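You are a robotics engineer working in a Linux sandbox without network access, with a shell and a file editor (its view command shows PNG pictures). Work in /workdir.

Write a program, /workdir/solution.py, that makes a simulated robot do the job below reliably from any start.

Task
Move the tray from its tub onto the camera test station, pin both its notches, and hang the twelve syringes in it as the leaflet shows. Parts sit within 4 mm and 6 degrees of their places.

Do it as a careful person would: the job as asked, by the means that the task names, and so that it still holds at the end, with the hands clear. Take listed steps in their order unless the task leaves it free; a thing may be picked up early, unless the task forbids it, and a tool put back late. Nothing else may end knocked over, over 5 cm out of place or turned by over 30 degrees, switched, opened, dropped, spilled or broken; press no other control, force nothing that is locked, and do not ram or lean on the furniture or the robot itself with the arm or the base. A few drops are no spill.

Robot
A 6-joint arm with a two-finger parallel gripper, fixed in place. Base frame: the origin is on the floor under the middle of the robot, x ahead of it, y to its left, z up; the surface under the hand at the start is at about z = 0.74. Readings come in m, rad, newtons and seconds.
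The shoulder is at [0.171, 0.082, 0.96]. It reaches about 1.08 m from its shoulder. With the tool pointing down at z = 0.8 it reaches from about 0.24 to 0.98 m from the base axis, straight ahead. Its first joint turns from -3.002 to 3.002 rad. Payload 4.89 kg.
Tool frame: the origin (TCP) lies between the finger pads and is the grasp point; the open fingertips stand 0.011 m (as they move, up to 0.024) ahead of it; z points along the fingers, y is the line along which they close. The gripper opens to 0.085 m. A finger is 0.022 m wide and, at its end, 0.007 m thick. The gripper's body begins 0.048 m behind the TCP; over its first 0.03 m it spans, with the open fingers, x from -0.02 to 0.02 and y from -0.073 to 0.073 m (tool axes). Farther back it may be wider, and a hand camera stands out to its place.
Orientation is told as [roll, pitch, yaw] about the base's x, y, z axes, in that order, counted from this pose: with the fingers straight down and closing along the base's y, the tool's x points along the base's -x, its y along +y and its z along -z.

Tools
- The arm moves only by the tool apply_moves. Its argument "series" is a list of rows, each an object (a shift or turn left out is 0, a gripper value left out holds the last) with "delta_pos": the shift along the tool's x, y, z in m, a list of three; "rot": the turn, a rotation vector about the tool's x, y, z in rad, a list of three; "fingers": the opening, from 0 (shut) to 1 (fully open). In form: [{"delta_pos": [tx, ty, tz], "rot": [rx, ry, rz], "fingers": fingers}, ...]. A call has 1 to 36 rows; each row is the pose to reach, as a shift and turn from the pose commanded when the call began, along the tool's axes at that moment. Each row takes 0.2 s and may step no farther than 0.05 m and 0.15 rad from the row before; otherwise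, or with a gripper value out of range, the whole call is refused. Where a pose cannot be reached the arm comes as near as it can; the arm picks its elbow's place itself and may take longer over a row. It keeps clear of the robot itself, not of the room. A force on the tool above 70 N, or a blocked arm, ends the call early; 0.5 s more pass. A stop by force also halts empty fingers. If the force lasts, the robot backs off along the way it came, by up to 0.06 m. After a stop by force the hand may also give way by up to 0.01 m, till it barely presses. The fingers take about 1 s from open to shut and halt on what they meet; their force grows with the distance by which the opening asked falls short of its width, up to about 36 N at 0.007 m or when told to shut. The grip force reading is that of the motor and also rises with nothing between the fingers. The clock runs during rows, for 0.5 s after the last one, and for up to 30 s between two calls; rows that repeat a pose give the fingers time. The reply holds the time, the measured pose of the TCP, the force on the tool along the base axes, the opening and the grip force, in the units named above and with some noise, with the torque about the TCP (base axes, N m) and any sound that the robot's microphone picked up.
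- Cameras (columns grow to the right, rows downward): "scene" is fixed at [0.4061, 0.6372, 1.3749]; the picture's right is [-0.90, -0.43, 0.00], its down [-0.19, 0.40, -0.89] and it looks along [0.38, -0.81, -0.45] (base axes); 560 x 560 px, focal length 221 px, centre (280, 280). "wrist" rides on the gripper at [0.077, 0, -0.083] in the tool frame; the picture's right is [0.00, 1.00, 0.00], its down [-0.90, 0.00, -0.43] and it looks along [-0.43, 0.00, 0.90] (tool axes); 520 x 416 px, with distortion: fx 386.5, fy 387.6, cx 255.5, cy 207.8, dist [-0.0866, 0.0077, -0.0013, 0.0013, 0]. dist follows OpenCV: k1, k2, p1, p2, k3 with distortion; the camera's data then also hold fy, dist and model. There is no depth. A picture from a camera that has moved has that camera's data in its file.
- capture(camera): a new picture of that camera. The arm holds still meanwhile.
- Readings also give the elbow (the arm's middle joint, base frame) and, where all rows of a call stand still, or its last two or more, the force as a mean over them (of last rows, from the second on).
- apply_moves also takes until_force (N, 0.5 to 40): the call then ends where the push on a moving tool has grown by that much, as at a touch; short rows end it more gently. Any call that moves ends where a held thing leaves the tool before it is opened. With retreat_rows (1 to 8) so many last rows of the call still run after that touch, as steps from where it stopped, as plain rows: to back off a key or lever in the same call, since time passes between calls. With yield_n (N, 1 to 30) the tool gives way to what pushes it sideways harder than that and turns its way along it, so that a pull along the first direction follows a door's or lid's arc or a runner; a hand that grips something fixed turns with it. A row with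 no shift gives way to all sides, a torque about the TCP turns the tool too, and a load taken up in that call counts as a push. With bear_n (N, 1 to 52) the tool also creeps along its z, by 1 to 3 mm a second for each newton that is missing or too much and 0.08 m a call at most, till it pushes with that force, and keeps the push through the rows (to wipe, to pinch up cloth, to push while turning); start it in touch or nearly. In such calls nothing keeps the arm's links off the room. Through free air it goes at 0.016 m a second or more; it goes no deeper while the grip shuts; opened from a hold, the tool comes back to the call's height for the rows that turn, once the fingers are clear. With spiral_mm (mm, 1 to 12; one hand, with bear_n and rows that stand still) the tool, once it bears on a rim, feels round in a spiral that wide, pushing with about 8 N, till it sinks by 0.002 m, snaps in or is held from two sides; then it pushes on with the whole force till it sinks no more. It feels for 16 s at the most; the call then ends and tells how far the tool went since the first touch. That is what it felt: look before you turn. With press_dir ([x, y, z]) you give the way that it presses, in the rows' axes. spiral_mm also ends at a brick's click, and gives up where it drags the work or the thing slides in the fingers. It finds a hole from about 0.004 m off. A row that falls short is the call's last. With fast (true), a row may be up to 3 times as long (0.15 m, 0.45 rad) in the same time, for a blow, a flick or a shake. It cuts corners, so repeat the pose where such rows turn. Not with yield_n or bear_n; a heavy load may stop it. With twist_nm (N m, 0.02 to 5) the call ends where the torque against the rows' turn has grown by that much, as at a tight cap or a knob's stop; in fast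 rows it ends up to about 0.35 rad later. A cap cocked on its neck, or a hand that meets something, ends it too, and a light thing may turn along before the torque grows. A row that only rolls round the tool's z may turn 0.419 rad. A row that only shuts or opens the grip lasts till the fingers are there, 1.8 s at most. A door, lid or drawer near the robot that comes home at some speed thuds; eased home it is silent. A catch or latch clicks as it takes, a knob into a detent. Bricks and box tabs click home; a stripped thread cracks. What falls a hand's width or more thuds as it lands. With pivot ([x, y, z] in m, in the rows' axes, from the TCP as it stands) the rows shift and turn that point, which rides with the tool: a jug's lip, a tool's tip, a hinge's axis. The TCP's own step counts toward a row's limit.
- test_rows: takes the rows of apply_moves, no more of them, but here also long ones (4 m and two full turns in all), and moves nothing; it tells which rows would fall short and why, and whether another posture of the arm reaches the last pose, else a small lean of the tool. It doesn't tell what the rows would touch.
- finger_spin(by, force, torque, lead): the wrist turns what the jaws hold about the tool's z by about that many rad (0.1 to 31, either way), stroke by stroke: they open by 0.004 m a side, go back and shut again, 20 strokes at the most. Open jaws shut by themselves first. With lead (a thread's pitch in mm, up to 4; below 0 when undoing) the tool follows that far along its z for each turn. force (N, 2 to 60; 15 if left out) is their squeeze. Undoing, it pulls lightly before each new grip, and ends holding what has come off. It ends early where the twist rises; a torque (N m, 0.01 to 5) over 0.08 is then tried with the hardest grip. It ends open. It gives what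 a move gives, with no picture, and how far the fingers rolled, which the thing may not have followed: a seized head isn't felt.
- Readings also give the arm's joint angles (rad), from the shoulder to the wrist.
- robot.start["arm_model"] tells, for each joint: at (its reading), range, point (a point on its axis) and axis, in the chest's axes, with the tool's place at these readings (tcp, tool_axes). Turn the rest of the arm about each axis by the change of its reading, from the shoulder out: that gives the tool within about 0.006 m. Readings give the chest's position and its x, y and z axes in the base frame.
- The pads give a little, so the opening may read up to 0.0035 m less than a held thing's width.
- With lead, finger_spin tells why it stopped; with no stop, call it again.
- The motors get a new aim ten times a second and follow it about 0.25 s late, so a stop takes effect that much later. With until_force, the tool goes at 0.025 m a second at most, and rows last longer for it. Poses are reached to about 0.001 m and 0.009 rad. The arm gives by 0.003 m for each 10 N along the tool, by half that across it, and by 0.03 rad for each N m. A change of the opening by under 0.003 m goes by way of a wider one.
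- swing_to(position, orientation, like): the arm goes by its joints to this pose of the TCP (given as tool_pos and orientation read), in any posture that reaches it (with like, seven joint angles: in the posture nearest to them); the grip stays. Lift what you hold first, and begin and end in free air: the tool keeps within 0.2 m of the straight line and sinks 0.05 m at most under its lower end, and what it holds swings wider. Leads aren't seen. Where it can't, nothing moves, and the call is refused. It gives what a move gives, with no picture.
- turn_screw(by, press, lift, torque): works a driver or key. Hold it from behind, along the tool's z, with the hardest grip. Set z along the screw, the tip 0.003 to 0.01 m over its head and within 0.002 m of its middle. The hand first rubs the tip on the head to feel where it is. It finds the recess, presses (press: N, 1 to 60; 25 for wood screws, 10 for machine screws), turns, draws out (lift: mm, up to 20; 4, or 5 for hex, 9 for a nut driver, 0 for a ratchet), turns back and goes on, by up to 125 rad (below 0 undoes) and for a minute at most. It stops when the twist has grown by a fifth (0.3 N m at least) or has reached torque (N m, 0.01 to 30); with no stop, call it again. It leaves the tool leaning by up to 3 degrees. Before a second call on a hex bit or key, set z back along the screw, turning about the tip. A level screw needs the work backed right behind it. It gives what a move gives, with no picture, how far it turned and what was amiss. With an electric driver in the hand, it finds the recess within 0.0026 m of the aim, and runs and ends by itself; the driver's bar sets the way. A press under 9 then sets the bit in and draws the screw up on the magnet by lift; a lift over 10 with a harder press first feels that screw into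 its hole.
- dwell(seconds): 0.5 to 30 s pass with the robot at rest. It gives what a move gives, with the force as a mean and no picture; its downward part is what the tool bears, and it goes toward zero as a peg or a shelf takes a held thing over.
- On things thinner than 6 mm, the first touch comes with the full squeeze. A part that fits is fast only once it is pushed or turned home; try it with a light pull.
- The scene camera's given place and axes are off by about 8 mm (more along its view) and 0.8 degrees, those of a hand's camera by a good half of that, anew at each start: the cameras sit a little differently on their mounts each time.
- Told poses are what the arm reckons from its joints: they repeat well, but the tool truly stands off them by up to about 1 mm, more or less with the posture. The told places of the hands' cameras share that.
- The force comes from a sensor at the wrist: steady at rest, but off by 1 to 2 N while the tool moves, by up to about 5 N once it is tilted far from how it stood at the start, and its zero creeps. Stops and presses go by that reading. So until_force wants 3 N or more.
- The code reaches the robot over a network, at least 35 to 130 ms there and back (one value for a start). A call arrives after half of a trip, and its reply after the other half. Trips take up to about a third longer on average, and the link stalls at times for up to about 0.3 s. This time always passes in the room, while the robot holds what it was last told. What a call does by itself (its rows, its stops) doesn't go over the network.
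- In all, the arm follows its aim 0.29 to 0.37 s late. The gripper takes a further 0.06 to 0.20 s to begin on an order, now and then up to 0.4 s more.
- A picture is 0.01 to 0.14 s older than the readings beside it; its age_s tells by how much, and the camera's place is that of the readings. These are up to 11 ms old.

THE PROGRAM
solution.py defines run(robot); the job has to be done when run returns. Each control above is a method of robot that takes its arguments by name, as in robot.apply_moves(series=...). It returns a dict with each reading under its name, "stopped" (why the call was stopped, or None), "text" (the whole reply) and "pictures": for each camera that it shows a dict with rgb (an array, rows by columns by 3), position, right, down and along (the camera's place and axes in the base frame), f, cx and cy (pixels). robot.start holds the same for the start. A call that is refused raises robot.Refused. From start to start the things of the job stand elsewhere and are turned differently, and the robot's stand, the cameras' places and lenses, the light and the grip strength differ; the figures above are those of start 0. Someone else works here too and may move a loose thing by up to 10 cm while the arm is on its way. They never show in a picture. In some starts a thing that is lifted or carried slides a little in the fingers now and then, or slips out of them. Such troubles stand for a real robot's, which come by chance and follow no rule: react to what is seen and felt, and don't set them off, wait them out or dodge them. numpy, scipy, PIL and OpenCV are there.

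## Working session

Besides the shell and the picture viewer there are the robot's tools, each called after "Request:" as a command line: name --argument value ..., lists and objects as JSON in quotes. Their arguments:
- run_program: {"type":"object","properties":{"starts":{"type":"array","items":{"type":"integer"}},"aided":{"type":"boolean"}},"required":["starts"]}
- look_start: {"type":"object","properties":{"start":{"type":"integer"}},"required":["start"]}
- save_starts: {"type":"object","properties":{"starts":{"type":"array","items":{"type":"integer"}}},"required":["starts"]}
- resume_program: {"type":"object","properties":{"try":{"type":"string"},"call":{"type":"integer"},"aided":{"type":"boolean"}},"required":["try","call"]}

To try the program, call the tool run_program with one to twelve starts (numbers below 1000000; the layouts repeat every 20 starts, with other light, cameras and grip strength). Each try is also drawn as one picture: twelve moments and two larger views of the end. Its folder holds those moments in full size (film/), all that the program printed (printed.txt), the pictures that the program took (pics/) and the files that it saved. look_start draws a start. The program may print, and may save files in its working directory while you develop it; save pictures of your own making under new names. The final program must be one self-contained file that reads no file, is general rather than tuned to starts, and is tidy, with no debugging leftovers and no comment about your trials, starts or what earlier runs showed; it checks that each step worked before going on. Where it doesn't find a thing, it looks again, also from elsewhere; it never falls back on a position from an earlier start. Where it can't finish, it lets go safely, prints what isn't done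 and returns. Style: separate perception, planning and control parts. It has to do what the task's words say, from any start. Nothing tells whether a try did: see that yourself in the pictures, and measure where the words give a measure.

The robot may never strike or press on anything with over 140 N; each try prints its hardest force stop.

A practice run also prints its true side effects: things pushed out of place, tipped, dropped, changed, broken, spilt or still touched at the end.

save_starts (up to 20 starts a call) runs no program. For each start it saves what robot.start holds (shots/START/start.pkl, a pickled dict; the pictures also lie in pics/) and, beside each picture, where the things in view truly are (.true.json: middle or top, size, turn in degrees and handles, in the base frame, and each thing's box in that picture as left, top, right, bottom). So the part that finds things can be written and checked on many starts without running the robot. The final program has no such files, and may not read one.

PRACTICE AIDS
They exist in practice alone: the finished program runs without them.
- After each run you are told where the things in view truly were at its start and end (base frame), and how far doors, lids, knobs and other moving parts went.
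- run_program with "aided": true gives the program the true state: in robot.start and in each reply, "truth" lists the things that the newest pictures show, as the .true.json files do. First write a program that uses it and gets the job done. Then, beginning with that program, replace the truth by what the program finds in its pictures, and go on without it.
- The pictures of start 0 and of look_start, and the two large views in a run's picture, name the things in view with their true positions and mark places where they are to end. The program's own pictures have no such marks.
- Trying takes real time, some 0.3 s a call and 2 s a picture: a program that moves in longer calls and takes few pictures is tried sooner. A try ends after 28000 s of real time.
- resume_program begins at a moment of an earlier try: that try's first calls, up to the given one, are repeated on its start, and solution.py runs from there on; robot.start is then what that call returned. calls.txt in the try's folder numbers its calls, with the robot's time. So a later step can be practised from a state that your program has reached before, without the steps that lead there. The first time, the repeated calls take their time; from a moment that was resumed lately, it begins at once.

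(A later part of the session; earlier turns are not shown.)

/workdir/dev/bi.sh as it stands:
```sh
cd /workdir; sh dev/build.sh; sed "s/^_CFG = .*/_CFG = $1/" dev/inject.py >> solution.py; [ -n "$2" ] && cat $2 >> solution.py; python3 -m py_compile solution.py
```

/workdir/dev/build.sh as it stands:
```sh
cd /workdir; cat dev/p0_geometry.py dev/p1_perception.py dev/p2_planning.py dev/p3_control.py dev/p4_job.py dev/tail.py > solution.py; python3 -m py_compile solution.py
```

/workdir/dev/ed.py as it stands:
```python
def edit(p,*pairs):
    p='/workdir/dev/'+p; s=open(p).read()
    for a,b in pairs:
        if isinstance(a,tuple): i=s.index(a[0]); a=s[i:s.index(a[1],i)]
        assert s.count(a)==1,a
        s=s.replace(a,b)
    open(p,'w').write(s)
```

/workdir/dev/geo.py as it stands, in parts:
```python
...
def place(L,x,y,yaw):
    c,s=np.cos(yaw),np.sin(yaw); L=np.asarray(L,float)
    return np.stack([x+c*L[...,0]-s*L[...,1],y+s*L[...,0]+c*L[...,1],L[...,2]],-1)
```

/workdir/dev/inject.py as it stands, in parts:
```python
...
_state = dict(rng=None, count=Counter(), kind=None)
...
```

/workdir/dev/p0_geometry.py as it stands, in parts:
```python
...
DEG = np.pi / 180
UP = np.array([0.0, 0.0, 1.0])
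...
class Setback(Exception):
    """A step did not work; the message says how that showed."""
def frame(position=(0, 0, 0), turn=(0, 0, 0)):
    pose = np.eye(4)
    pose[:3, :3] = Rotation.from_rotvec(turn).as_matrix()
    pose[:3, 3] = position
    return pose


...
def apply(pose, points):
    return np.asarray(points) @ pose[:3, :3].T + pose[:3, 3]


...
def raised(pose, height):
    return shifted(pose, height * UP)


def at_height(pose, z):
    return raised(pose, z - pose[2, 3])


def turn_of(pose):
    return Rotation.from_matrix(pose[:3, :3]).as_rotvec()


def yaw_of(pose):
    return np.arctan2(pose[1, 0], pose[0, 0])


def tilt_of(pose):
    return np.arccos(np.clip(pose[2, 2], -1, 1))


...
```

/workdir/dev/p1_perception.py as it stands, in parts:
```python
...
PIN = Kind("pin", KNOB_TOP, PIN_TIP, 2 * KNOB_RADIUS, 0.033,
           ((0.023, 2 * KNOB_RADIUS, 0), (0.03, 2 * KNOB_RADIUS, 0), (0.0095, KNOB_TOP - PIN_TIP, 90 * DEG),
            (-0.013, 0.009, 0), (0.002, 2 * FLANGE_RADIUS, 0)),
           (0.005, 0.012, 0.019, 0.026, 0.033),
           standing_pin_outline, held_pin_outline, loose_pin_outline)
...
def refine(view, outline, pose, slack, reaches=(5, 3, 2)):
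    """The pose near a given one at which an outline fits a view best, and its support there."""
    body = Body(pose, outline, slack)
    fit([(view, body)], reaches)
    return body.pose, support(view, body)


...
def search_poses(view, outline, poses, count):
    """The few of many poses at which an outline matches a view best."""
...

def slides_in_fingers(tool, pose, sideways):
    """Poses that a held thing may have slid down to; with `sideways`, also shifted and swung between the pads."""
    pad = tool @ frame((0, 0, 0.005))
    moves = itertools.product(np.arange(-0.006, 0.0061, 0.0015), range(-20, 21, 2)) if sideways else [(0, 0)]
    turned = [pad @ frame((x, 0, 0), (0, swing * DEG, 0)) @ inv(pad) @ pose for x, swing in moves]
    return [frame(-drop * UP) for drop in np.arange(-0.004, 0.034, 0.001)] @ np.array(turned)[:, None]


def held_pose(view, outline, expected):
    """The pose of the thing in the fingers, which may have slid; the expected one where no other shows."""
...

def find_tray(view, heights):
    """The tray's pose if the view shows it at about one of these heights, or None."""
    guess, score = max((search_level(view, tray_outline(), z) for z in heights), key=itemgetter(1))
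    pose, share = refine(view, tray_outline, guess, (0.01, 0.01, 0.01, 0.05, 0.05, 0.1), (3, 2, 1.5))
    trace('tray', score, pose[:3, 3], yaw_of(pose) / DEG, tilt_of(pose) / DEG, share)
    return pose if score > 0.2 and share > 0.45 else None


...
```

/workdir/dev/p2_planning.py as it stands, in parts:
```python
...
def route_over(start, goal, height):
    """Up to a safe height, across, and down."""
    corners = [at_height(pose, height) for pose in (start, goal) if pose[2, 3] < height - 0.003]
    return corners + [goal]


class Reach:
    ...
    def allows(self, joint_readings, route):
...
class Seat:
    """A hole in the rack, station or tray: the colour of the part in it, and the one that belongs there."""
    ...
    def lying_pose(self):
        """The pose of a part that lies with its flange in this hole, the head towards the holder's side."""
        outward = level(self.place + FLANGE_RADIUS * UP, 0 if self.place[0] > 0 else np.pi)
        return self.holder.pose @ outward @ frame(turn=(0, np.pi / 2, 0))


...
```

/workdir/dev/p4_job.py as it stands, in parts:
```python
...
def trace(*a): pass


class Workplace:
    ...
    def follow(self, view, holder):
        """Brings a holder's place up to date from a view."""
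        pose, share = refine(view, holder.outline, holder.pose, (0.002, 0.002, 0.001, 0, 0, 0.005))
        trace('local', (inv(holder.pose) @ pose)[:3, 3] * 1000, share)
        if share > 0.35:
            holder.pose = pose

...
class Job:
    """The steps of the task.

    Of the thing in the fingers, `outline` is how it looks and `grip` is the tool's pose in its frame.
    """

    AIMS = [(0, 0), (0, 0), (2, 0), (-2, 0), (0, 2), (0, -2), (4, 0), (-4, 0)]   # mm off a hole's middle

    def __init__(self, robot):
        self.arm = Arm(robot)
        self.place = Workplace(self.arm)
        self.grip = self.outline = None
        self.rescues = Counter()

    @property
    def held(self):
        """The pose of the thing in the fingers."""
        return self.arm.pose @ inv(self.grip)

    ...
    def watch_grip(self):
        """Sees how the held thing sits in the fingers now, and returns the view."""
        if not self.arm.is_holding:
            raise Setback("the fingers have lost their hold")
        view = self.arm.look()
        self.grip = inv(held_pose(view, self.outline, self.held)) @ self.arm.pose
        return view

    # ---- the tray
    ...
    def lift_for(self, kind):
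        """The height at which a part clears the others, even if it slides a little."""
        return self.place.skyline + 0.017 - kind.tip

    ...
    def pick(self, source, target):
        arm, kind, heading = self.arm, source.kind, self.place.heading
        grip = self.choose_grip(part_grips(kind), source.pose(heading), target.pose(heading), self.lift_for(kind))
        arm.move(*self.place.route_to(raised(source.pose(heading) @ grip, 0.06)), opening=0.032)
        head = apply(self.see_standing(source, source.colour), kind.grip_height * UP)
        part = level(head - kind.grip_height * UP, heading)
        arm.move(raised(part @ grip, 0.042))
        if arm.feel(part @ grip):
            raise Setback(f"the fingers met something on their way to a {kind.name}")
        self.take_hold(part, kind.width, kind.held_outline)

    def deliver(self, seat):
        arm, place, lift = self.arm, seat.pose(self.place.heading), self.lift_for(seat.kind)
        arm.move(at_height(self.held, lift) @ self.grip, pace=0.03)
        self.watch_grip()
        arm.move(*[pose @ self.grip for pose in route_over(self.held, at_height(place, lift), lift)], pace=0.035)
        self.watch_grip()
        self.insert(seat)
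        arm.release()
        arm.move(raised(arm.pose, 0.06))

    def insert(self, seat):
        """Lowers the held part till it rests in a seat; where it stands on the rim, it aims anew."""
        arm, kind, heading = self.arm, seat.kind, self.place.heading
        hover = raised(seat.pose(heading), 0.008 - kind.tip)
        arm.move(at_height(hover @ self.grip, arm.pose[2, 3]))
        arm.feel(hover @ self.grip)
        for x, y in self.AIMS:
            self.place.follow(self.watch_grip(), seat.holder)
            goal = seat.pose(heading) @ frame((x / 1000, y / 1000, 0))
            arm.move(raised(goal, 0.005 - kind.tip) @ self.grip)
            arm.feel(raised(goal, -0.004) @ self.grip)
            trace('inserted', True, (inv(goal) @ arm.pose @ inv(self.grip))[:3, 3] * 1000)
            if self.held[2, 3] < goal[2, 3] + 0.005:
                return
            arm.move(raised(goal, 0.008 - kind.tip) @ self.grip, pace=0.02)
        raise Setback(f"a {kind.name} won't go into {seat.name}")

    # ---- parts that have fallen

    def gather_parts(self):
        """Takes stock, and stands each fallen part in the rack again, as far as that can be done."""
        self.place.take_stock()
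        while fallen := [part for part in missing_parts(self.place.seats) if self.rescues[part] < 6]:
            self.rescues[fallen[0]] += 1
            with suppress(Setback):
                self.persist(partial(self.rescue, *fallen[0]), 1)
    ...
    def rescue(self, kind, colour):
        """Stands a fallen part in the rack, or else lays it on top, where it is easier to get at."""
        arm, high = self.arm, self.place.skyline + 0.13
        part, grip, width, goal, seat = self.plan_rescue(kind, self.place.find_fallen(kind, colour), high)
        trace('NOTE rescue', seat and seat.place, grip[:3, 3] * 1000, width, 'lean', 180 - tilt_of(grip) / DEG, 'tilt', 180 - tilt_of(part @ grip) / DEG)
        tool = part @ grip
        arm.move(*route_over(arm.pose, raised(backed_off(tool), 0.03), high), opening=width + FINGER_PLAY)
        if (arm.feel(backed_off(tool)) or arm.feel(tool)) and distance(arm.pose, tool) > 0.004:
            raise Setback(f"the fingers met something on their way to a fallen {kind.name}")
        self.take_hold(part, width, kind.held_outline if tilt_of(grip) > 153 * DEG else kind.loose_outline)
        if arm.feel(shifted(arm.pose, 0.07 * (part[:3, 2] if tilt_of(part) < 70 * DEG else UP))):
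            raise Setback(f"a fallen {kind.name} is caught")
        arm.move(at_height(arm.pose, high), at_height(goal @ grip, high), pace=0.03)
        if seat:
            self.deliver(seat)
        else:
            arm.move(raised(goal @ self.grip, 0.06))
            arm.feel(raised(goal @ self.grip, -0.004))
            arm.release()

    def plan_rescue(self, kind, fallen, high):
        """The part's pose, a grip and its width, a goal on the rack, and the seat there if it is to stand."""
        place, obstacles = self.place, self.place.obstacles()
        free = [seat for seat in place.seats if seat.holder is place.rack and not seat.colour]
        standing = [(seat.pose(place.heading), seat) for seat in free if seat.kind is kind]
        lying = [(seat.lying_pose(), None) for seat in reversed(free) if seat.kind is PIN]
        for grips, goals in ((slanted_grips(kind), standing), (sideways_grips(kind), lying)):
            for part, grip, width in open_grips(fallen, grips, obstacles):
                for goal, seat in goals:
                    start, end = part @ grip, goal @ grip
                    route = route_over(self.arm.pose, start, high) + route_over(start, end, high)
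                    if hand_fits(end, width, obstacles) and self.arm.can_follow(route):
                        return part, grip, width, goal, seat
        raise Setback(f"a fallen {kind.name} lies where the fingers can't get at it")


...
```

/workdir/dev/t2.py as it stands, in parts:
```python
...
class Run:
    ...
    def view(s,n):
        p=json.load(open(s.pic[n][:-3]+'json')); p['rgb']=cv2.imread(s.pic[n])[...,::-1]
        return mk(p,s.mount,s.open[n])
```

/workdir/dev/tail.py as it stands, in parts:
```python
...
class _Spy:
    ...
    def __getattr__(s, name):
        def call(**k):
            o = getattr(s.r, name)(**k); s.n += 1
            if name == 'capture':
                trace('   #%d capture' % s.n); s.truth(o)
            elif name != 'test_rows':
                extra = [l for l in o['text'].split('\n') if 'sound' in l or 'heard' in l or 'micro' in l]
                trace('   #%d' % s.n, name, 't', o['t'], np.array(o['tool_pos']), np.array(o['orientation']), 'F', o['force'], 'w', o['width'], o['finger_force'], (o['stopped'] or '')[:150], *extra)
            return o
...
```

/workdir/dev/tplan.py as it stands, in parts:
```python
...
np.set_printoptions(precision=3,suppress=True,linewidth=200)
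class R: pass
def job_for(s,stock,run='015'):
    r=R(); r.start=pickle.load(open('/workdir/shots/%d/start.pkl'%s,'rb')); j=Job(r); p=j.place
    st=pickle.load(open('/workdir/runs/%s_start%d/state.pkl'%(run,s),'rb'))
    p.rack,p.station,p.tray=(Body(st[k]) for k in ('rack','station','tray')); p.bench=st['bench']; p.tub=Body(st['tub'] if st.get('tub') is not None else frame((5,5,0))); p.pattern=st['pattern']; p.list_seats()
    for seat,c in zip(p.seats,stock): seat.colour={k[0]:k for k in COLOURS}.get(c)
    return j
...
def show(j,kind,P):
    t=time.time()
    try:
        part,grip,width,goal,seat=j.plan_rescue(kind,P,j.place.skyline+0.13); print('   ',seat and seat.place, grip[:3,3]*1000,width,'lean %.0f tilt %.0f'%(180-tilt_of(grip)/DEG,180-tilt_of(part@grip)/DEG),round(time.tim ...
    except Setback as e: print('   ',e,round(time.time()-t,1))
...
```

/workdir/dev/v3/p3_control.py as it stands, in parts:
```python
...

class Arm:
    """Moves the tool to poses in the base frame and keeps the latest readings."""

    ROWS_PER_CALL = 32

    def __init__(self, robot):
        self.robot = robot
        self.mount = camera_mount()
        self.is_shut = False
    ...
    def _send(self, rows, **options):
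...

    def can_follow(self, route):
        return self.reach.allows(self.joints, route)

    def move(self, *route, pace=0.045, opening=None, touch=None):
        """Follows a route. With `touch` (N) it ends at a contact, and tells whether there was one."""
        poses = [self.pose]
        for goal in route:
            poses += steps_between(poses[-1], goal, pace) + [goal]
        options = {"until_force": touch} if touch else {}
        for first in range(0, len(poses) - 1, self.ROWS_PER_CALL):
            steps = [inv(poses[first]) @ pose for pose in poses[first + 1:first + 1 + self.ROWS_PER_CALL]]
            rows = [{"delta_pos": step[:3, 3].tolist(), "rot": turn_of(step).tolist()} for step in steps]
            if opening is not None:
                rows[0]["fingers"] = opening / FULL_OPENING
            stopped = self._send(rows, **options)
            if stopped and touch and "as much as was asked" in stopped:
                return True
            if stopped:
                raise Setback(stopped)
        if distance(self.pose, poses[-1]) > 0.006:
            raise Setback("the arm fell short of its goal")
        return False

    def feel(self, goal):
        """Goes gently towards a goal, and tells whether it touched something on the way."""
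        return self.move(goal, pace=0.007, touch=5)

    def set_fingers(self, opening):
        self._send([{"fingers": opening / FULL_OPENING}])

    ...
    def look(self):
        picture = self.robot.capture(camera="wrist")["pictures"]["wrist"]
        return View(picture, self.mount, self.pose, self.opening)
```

```bash
cd /workdir; python3 - <<'EOF'
exec(open('/workdir/dev/ed.py').read())
edit('p1_perception.py',
 (('def slides_in_fingers','def find_tray('),'''def held_pose(view, outline, expected, swings):
    """The pose of the thing in the fingers, which may have slid down and swung between the pads.

    Where the view shows no such pose, the expected one stands.
    """
    pad = view.tool @ frame((0, 0, 0.005))
    swung = np.array([pad @ frame(turn=(0, swing, 0)) @ inv(pad) @ expected for swing in swings])
    slides = [frame(-drop * UP) for drop in np.arange(-0.004, 0.034, 0.001)] @ swung[:, None]
    shape = outline(apply(inv(expected), view.pose[:3, 3]))
    pose, share = max((refine(view, outline, guess, (0.0004, 0.001, 0.001, 0.004, 0.003, 0.003))
                       for guess in search_poses(view, shape[::1 + len(shape) // 200], slides, 3)), key=itemgetter(1))
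    trace('held', (inv(expected) @ pose)[:3, 3] * 1000, turn_of(inv(expected) @ pose) / DEG, share, pose[:3, 3])
    return pose if share > 0.45 else expected


'''))
edit('p3_control.py',
 ('''    def can_follow(self, route):
        return self.reach.allows(self.joints, route)
''','''    def can_follow(self, route):
        """Whether a route is within easy reach and clear of the robot itself."""
        if not self.reach.allows(self.joints, route):
            return False
        try:
            return "fall short" not in self.robot.test_rows(series=rows_for(self.pose, route))["text"]
        except self.robot.Refused:
            return False
'''),
 ('''            steps = [inv(poses[first]) @ pose for pose in poses[first + 1:first + 1 + self.ROWS_PER_CALL]]
            rows = [{"delta_pos": step[:3, 3].tolist(), "rot": turn_of(step).tolist()} for step in steps]
''','''            rows = rows_for(poses[first], poses[first + 1:first + 1 + self.ROWS_PER_CALL])
'''),
 ('class Arm:','''def rows_for(start, poses):
    steps = inv(start) @ np.array(poses)
    return [{"delta_pos": step[:3, 3].tolist(), "rot": turn_of(step).tolist()} for step in steps]


class Arm:'''),
 ('    def set_fingers(','''    def feel_for_hole(self, width):
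        """Bears down lightly on a rim and circles outward till the held thing sinks."""
        self._send(rows_for(self.pose, [self.pose] * 3), bear_n=8, spiral_mm=1000 * width,
                   press_dir=(-UP @ self.pose[:3, :3]).tolist())

    def set_fingers('''))
edit('p4_job.py',
 ('''    AIMS = [(0, 0), (0, 0), (2, 0), (-2, 0), (0, 2), (0, -2), (4, 0), (-4, 0)]   # mm off a hole's middle

''',''),
 ('''        view = self.arm.look()
        self.grip = inv(held_pose(view, self.outline, self.held)) @ self.arm.pose
''','''        view = self.arm.look()
        swings = np.arange(-20, 21) * DEG if self.outline is tray_outline else [0]
        self.grip = inv(held_pose(view, self.outline, self.held, swings)) @ self.arm.pose
'''),
 ("arm, place, lift = self.arm, seat.pose(self.place.heading), self.lift_for(seat.kind)","arm, place, lift = self.arm, seat.pose(yaw_of(self.held)), self.lift_for(seat.kind)"),
 (('    def insert(','    # ---- parts that have fallen'),'''    def insert(self, seat):
        """Lowers the held part till it rests in a seat; where it stands on the rim, it feels for the hole."""
        arm, kind, heading = self.arm, seat.kind, yaw_of(self.held)
        hover = raised(seat.pose(heading), 0.008 - kind.tip)
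        arm.move(at_height(hover @ self.grip, arm.pose[2, 3]))
        arm.feel(hover @ self.grip)
        for spiral in (0, 0.004, 0.008, 0.012):
            self.place.follow(self.watch_grip(), seat.holder)
            goal = seat.pose(heading)
            arm.move(raised(goal, 0.005 - kind.tip) @ self.grip)
            arm.feel(raised(goal, -0.004) @ self.grip)
            trace('inserted', True, (inv(goal) @ arm.pose @ inv(self.grip))[:3, 3] * 1000)
            if spiral and not self.is_down(goal):
                arm.feel_for_hole(spiral)
                arm.feel(at_height(self.held, goal[2, 3] - 0.004) @ self.grip)
                trace('NOTE spiral', spiral, (inv(goal) @ arm.pose @ inv(self.grip))[:3, 3] * 1000)
            if self.is_down(goal):
                return
            arm.move(at_height(self.held, hover[2, 3]) @ self.grip, pace=0.02)
        raise Setback(f"a {kind.name} won't go into {seat.name}")

    def is_down(self, goal):
        return self.held[2, 3] < goal[2, 3] + 0.005

'''),
 ("kind.held_outline if tilt_of(grip) > 153 * DEG else kind.loose_outline","kind.held_outline"),
 ("standing = [(seat.pose(place.heading), seat) for seat in free if seat.kind is kind]",
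  "standing = [(seat.pose(place.heading + turn * DEG), seat)\n                    for turn in (90, -90, 0, 45, -45) for seat in free if seat.kind is kind]"),
 ('''                    route = route_over(self.arm.pose, start, high) + route_over(start, end, high)
''','''                    route = route_over(self.arm.pose, start, high) + route_over(start, raised(end, -0.02), high)
'''))
edit('tplan.py',("class R: pass","class R:\n    def test_rows(s,series): return {'text':''}"))
edit('tail.py',("            elif name != 'test_rows':\n","            elif name == 'test_rows':\n                if 'short' in o['text']: trace('   #%d' % s.n, 'test_rows', o['text'][:150])\n            else:\n"),
 ("if 'sound' in l or 'heard' in l or 'micro' in l]","if 'sound' in l or 'heard' in l or 'micro' in l or ('spiral_mm' in k and 'spiral' in l)]"))
EOF
cat >> dev/tplan.py <<'EOF'
for s in (4,12,3):
    j=job_for(s,'.yrrrrbbbbgggg','017'); print('laid',s); show(j,PIN,raised(j.place.seats[0].lying_pose(),-0.0015)@frame(turn=(0,4*DEG,0)))
EOF
python3 dev/tplan.py
cat > dev/x_off.py <<'EOF'
# aim errors, to try the spiral
_old_pose = Seat.pose; _off = dict(on=False, v=(0, 0))
_old_insert = Job.insert
def _insert(self, seat):
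    rng = _state['rng']; a = rng.random() * 6.28; r = rng.choice([0.002, 0.003, 0.004])
    keep = seat.place; seat.place = keep + r * np.array([np.cos(a), np.sin(a), 0]); trace('NOTE aim error', (seat.place - keep) * 1000)
    try: return _old_insert(self, seat)
    finally: seat.place = keep
Job.insert = _insert
EOF
sh dev/bi.sh "dict(each=1, most=0, seed=2)" dev/x_off.py
```

```text
pin 4 [-0.011 -0.044  0.017]
    a fallen pin lies where the fingers can't get at it 0.9
pin 11 [0.101 0.014 0.018]
    None [-17.865   0.    -13.   ] 0.009 lean 90 tilt 10 0.4
    [ 0.03 -0.11  0.  ] [-18.339   0.     33.374] 0.0166 lean 50 tilt 44 0.0
pin 16 [-0.218  0.004 -0.074]
    None [-17.865   0.    -13.   ] 0.009 lean 90 tilt 10 0.3
    [-0.03 -0.11  0.  ] [-18.339   0.     33.374] 0.0166 lean 50 tilt 44 0.0
pin 13 [ 0.245 -0.082  0.019]
    None [-17.865   0.    -13.   ] 0.009 lean 90 tilt 9 0.2
    [-0.03 -0.11  0.  ] [-18.339   0.     33.374] 0.0166 lean 50 tilt 44 0.0
laid 4
    [-0.03 -0.11  0.  ] [-18.339   0.     33.374] 0.0166 lean 50 tilt 44 0.0
laid 12
    [-0.03 -0.11  0.  ] [-18.339   0.     33.374] 0.0166 lean 50 tilt 44 0.0
laid 3
    [-0.03 -0.11  0.  ] [-18.339   0.     33.374] 0.0166 lean 50 tilt 44 0.0
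```

Request:
run_program --starts '[3,7]' --aided true

```text
start 3: the program ran to its end; ended at 2373 s after 1408 calls; force stops 3, the hardest at 81 N; side effects: none; picture: runs/019_start3/film.png
truly, at the start (base frame, m): wide-bore test tray middle [0.974, 0.125, 0.826], turned -150.0 degrees; locating pin middle [0.442, -0.18, 0.841], turned 45.0 degrees; locating pin middle [0.4, -0.223, 0.841], turned 45.0 degrees; red test syringe middle [0.612, -0.322, 0.815], turned 45.0 degrees; red test syringe middle [0.573, -0.283, 0.815], turned 45.0 degrees; red test syringe middle [0.534, -0.244, 0.815], turned 45.0 degrees; red test syringe middle [0.495, -0.205, 0.815], turned 45.0 degrees; blue test syringe middle [0.576, -0.357, 0.815], turned 45.0 degrees; blue test syringe middle [0.537, -0.318, 0.815], turned 45.0 degrees; blue test syringe middle [0.499, -0.279, 0.815], turned 45.0 degrees; blue test syringe middle [0.46, -0.24, 0.815], turned 45.0 degrees; green test syringe middle [0.541, -0.392, 0.815], turned 45.0 degrees; green test syringe middle [0.502, -0.354, 0.815], turned 45.0 degrees; green test syringe middle [0.463, -0.315, 0.815], turned 45.0 degrees; green test syringe middle [0.424, -0.276, 0.815], turned 45.0 degrees
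truly, at the end (base frame, m): wide-bore test tray middle [0.687, -0.091, 0.845], turned -135.0 degrees; locating pin middle [0.776, -0.003, 0.834], turned 56.0 degrees; locating pin middle [0.603, -0.174, 0.834], turned 57.0 degrees; red test syringe middle [0.675, -0.007, 0.827], turned 46.0 degrees; red test syringe middle [0.633, -0.108, 0.827], turned 46.0 degrees; red test syringe middle [0.694, -0.121, 0.827], turned 47.0 degrees; red test syringe middle [0.795, -0.077, 0.827], turned 45.0 degrees; blue test syringe middle [0.575, -0.357, 0.815], turned 46.0 degrees; blue test syringe middle [0.729, -0.012, 0.827], turned 47.0 degrees; blue test syringe middle [0.647, -0.169, 0.827], turned 45.0 degrees; blue test syringe middle [0.748, -0.126, 0.827], turned 46.0 degrees; green test syringe middle [0.626, -0.055, 0.827], turned 47.0 degrees; green test syringe middle [0.681, -0.06, 0.827], turned 46.0 degrees; green test syringe middle [0.741, -0.072, 0.827], turned 45.0 degrees; green test syringe middle [0.7, -0.174, 0.827], turned 47.0 degrees; leaflet middle [0.877, -0.363, 0.873], turned -151.0 degrees
Setback: no green syringe shows in row 2, nest 2
Setback: no blue syringe shows in row 3, nest 1
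Setback: a blue syringe is nowhere to be seen
Setback: a blue syringe is nowhere to be seen
Setback: a blue syringe is nowhere to be seen
Setback: a blue syringe is nowhere to be seen
Setback: a blue syringe is nowhere to be seen
Setback: a blue syringe is nowhere to be seen
Setback: stopped in row 3: the force on the tool passed its limit at 80 N (the readings are from after the stop); the commanded pose is now the measured one
Setback: stopped in row 3: the force on the tool passed its limit at 81 N (the readings are from after the stop); the commanded pose is now the measured one
Setback: stopped in row 3: the force on the tool passed its limit at 79 N (the readings are from after the stop); the commanded pose is now the measured one
Setback: no green syringe shows in row 4, nest 4
Gave up. Not done: the green syringe in row 4, nest 4; the blue syringe in row 4, nest 6

start 7: the program ran to its end; ended at 617 s after 351 calls; force stops 0; side effects: none; picture: runs/019_start7/film.png
truly, at the start (base frame, m): wide-bore test tray middle [1.053, 0.119, 0.826], turned -145.0 degrees; locating pin middle [0.548, -0.216, 0.841], turned 45.0 degrees; locating pin middle [0.506, -0.258, 0.841], turned 45.0 degrees; red test syringe middle [0.679, -0.318, 0.815], turned 45.0 degrees; red test syringe middle [0.64, -0.279, 0.815], turned 45.0 degrees; red test syringe middle [0.601, -0.241, 0.815], turned 45.0 degrees; blue test syringe middle [0.643, -0.354, 0.815], turned 45.0 degrees; blue test syringe middle [0.605, -0.315, 0.815], turned 45.0 degrees; blue test syringe middle [0.566, -0.276, 0.815], turned 45.0 degrees; green test syringe middle [0.647, -0.428, 0.815], turned 45.0 degrees; green test syringe middle [0.608, -0.389, 0.815],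 turned 45.0 degrees; green test syringe middle [0.569, -0.35, 0.815], turned 45.0 degrees; green test syringe middle [0.53, -0.311, 0.815], turned 45.0 degrees
truly, at the end (base frame, m): wide-bore test tray middle [0.796, -0.123, 0.845], turned -135.0 degrees; locating pin middle [0.881, -0.038, 0.834], turned 45.0 degrees; locating pin middle [0.71, -0.21, 0.834], turned 45.0 degrees; red test syringe middle [0.785, -0.04, 0.827], turned 44.0 degrees; red test syringe middle [0.742, -0.14, 0.827], turned 45.0 degrees; red test syringe middle [0.802, -0.154, 0.827], turned 45.0 degrees; red test syringe middle [0.904, -0.113, 0.827], turned 44.0 degrees; blue test syringe middle [0.688, -0.134, 0.827], turned 45.0 degrees; blue test syringe middle [0.838, -0.046, 0.827], turned 45.0 degrees; blue test syringe middle [0.754, -0.201, 0.827], turned 45.0 degrees; blue test syringe middle [0.856, -0.16, 0.827], turned 44.0 degrees; green test syringe middle [0.737, -0.087, 0.827], turned 44.0 degrees; green test syringe middle [0.79, -0.093, 0.827], turned 47.0 degrees; green test syringe middle [0.851, -0.106, 0.827], turned 44.0 degrees; green test syringe middle [0.808, -0.208, 0.827], turned 45.0 degrees; leaflet middle [1.098, -0.31, 0.873], turned -127.0 degrees
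Done: the tray is pinned on the station and holds the syringes as the leaflet shows.
```

```bash
cd /workdir; grep -v TRUTH runs/019_start3/log.txt | grep -E "^(PIN|SYR|NOTE|inserted|local|standing|SETBACK|stock|seated)" | awk '!(/^stock/ && seen[$0]++)' | cut -c1-110 | sed -n '1,14p;52,100p'
```

```text
seated [ 0.3535  0.4153  0.0215  0.3496 -0.9506 -0.0771] 0.066 [-0.0056  0.0029  0.0019 -0.0102 -0.003  -0.000
local [0.1191 0.0697 0.0897] 0.984
stock yyrrrrbbbbgggg..........................
PIN the left notch yellow
standing [-0.1821  0.1425  0.3246] [-1.0979  3.0476  0.0047] 1.0 yellow
NOTE aim error [-1.2877 -3.7871  0.    ]
local [-0.3019  0.1714  0.3058] 0.569
inserted True [ 0.4309 -0.239  20.6402]
local [ 0.3413 -0.0733  0.3141] 0.517
inserted True [ 0.5137  0.4258 20.9433]
NOTE spiral 0.004 [ 3.9165 -1.175   0.7455]
standing [-0.9293  0.1376  0.22  ] [-3.1483  0.8072  0.0001] 1.0 yellow
PIN the right notch yellow
standing [-0.2843 -0.0182  0.3681] [-0.3931  4.9834 -0.0004] 1.0 yellow
inserted True [-0.3272 -0.314  59.6959]
NOTE spiral 0.004 [-4.8538  7.4974  0.6979]
standing [-0.4142 -0.1494 -0.0043] [-0.2914  0.1184 -0.    ] 1.0 None
SETBACK no green syringe shows in row 2, nest 2
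local [-4.4162 -1.2456  0.0015] 0.893
stock ...rrr.bbb..ggyyr.b.g..g................
SYRINGE row 2, nest 4 red
standing [-0.5012  0.1852  0.3765] [-0.4589 -2.7822  0.0005] 1.0 red
NOTE aim error [-1.623   1.1687  0.    ]
local [-0.2305  0.2133 -0.2636] 0.855
inserted True [-0.6068 -0.9116  3.3862]
standing [0.7501 0.6672 0.003 ] [ 1.1441 -6.5892  0.002 ] 1.0 red
SYRINGE row 2, nest 6 blue
standing [-0.1813  0.1349  0.2753] [-1.9367 -2.4313 -0.0003] 1.0 blue
NOTE aim error [-1.7094  3.6163  0.    ]
local [0.0392 0.616  0.0494] 0.8
inserted True [-0.7221 -0.2539 61.1067]
local [-0.1598 -0.13   -0.1454] 0.793
inserted True [-0.1252 -0.1849 61.9895]
NOTE spiral 0.004 [-2.915  -1.4971  1.2896]
standing [ 0.2915  0.3402 -0.0929] [0.159  0.3305 0.0001] 1.0 blue
SYRINGE row 3, nest 1 blue
standing [-0.2549  0.1331  0.2962] [-0.4605 -4.5435 -0.0003] 1.0 blue
NOTE aim error [-1.9604  0.3958  0.    ]
local [-0.0204  0.0428  0.2437] 0.871
inserted True [ 0.2215 -0.6095 16.5299]
local [-0.1575 -0.5747  0.1311] 0.85
inserted True [-0.1961 -0.0373 59.1693]
NOTE spiral 0.004 [ 0.0652 -9.6931  0.6629]
standing [-0.0341 -0.4893 -0.0054] [ 0.2001 -0.1724 -0.0001] 1.0 None
SETBACK no blue syringe shows in row 3, nest 1
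local [ 1.6486  0.5369 -0.1316] 0.166
stock ....rr...b..ggyyr.b.g..g.r.b............
local [ 0.8935  0.4512 -0.1198] 0.127
local [1.3882 0.5507 0.0241] 0.165
local [0.5883 0.6274 0.3025] 0.17
SETBACK a blue syringe is nowhere to be seen
local [ 0.7866  0.6229 -0.1068] 0.172
stock ....rr...b..ggyyr.b.g....r.b............
local [ 0.9791  0.409  -0.2797] 0.125
local [0.8385 0.3806 0.079 ] 0.179
local [1.6171 0.932  0.2197] 0.162
SETBACK a blue syringe is nowhere to be seen
local [1.1261 0.6449 0.1211] 0.161
local [ 0.7085  0.3476 -0.1204] 0.124
local [1.0797 0.0083 0.1675] 0.158
local [0.6956 0.6661 0.248 ] 0.165
SETBACK a blue syringe is nowhere to be seen
local [1.5471 0.6858 0.0332] 0.169
```

```bash
cd /workdir; grep -v TRUTH runs/019_start3/log.txt | grep -B16 -m1 "passed its limit" | cut -c1-190; echo; grep -E "^(NOTE spiral)" runs/019_start7/log.txt | cut -c1-80; grep -E "TRUTH wide" runs/019_start3/log.txt | uniq | cut -c1-70 | head -30
```

```text
standing [-0.1273  0.4848  0.2672] [-1.2162 -4.6103 -0.0023] 1.0 blue
   #1169 apply_moves t 1963.5 [ 0.5756 -0.3574  0.9006] [ 0.004  0.004 -0.782] F [-0.1, -0.3, 0.3] w 0.031 0.1 
   #1170 apply_moves t 1966.4 [ 0.575 -0.358  0.859] [-0.005  0.003 -0.782] F [0.4, -0.8, 0.7] w 0.031 0.1 
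   #1171 apply_moves t 1967.8 [ 0.575 -0.358  0.859] [-0.005  0.003 -0.782] F [0.7, -0.7, 0.3] w 0.015 25.2 
   #1172 apply_moves t 1970.3 [ 0.5745 -0.3574  1.0118] [-0.005  0.003 -0.782] F [-0.3, -0.3, -0.2] w 0.015 25.0 
   #1173 capture
held [ 0.2594 -1.2719  0.5299] [ 0.1308 -0.1514  0.0009] 0.938 [ 0.5741 -0.358   0.9855]
   #1174 apply_moves t 1974.8 [ 0.7345 -0.0087  1.011 ] [-0.005  0.003 -0.782] F [0.4, -0.4, 0.1] w 0.015 24.9 
   #1175 capture
held [-0.1549  0.2687 -0.0802] [-0.0554 -0.0508 -0.0002] 0.817 [ 0.7342 -0.009   0.9846]
NOTE aim error [ 3.6328 -1.6741  0.    ]
   #1176 apply_moves t 1976.0 [ 0.7302 -0.01    1.0111] [-0.005  0.003 -0.782] F [-0.2, -0.3, -0.3] w 0.015 25.7 
   #1177 apply_moves t 1978.0 [ 0.7303 -0.0101  0.995 ] [-0.005  0.003 -0.782] F [0.2, -0.5, 1.4] w 0.015 25.5 stopped in row 6: the force on the tool changed by as much as was asked; the co
   #1178 capture
held [-0.1722 -0.0027  0.3921] [ 0.0405 -0.0554  0.0001] 0.732 [ 0.7299 -0.0102  0.969 ]
local [0.236  0.4604 0.5065] 0.15
   #1179 apply_moves t 1979.5 [ 0.7327 -0.01    0.9943] [-0.004  0.003 -0.783] F [-1.0, -1.0, 5.2] w 0.015 25.6 stopped in row 3: the force on the tool passed its limit at 80 N (the readings

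NOTE spiral 0.004 [ 0.9325 -1.1673  0.9411]
NOTE spiral 0.004 [-1.4331  3.6205  0.3725]
NOTE spiral 0.004 [ 2.677  -0.9043  0.4019]
NOTE spiral 0.004 [-6.9832 -1.9216  0.5199]
NOTE spiral 0.004 [-2.1678  0.7159  0.2829]
      TRUTH wide-bore test tray [0.974 0.125 0.826] -150.0 0 
      TRUTH wide-bore test tray [0.974 0.124 0.891] -150.0 0 
      TRUTH wide-bore test tray [ 0.69  -0.09   0.892] -135.0 1 {'size
      TRUTH wide-bore test tray [ 0.689 -0.089  0.862] -135.0 1 {'size
      TRUTH wide-bore test tray [ 0.689 -0.089  0.845] -135.0 0 
      TRUTH wide-bore test tray [ 0.689 -0.09   0.845] -135.0 0 
      TRUTH wide-bore test tray [ 0.69  -0.088  0.845] -135.0 0 
      TRUTH wide-bore test tray [ 0.691 -0.088  0.845] -135.0 0 
      TRUTH wide-bore test tray [ 0.687 -0.089  0.845] -135.0 0 
      TRUTH wide-bore test tray [ 0.689 -0.09   0.845] -135.0 0 
      TRUTH wide-bore test tray [ 0.692 -0.086  0.845] -135.0 0 
      TRUTH wide-bore test tray [ 0.688 -0.091  0.845] -135.0 0 
      TRUTH wide-bore test tray [ 0.689 -0.089  0.845] -135.0 0 
      TRUTH wide-bore test tray [ 0.687 -0.09   0.845] -135.0 0 
      TRUTH wide-bore test tray [ 0.688 -0.089  0.845] -135.0 0 
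      TRUTH wide-bore test tray [ 0.688 -0.088  0.845] -135.0 0 
      TRUTH wide-bore test tray [ 0.689 -0.088  0.845] -135.0 0 
      TRUTH wide-bore test tray [ 0.69  -0.087  0.845] -136.0 0 
      TRUTH wide-bore test tray [ 0.691 -0.087  0.845] -135.0 0 
      TRUTH wide-bore test tray [ 0.687 -0.091  0.845] -135.0 0 
```

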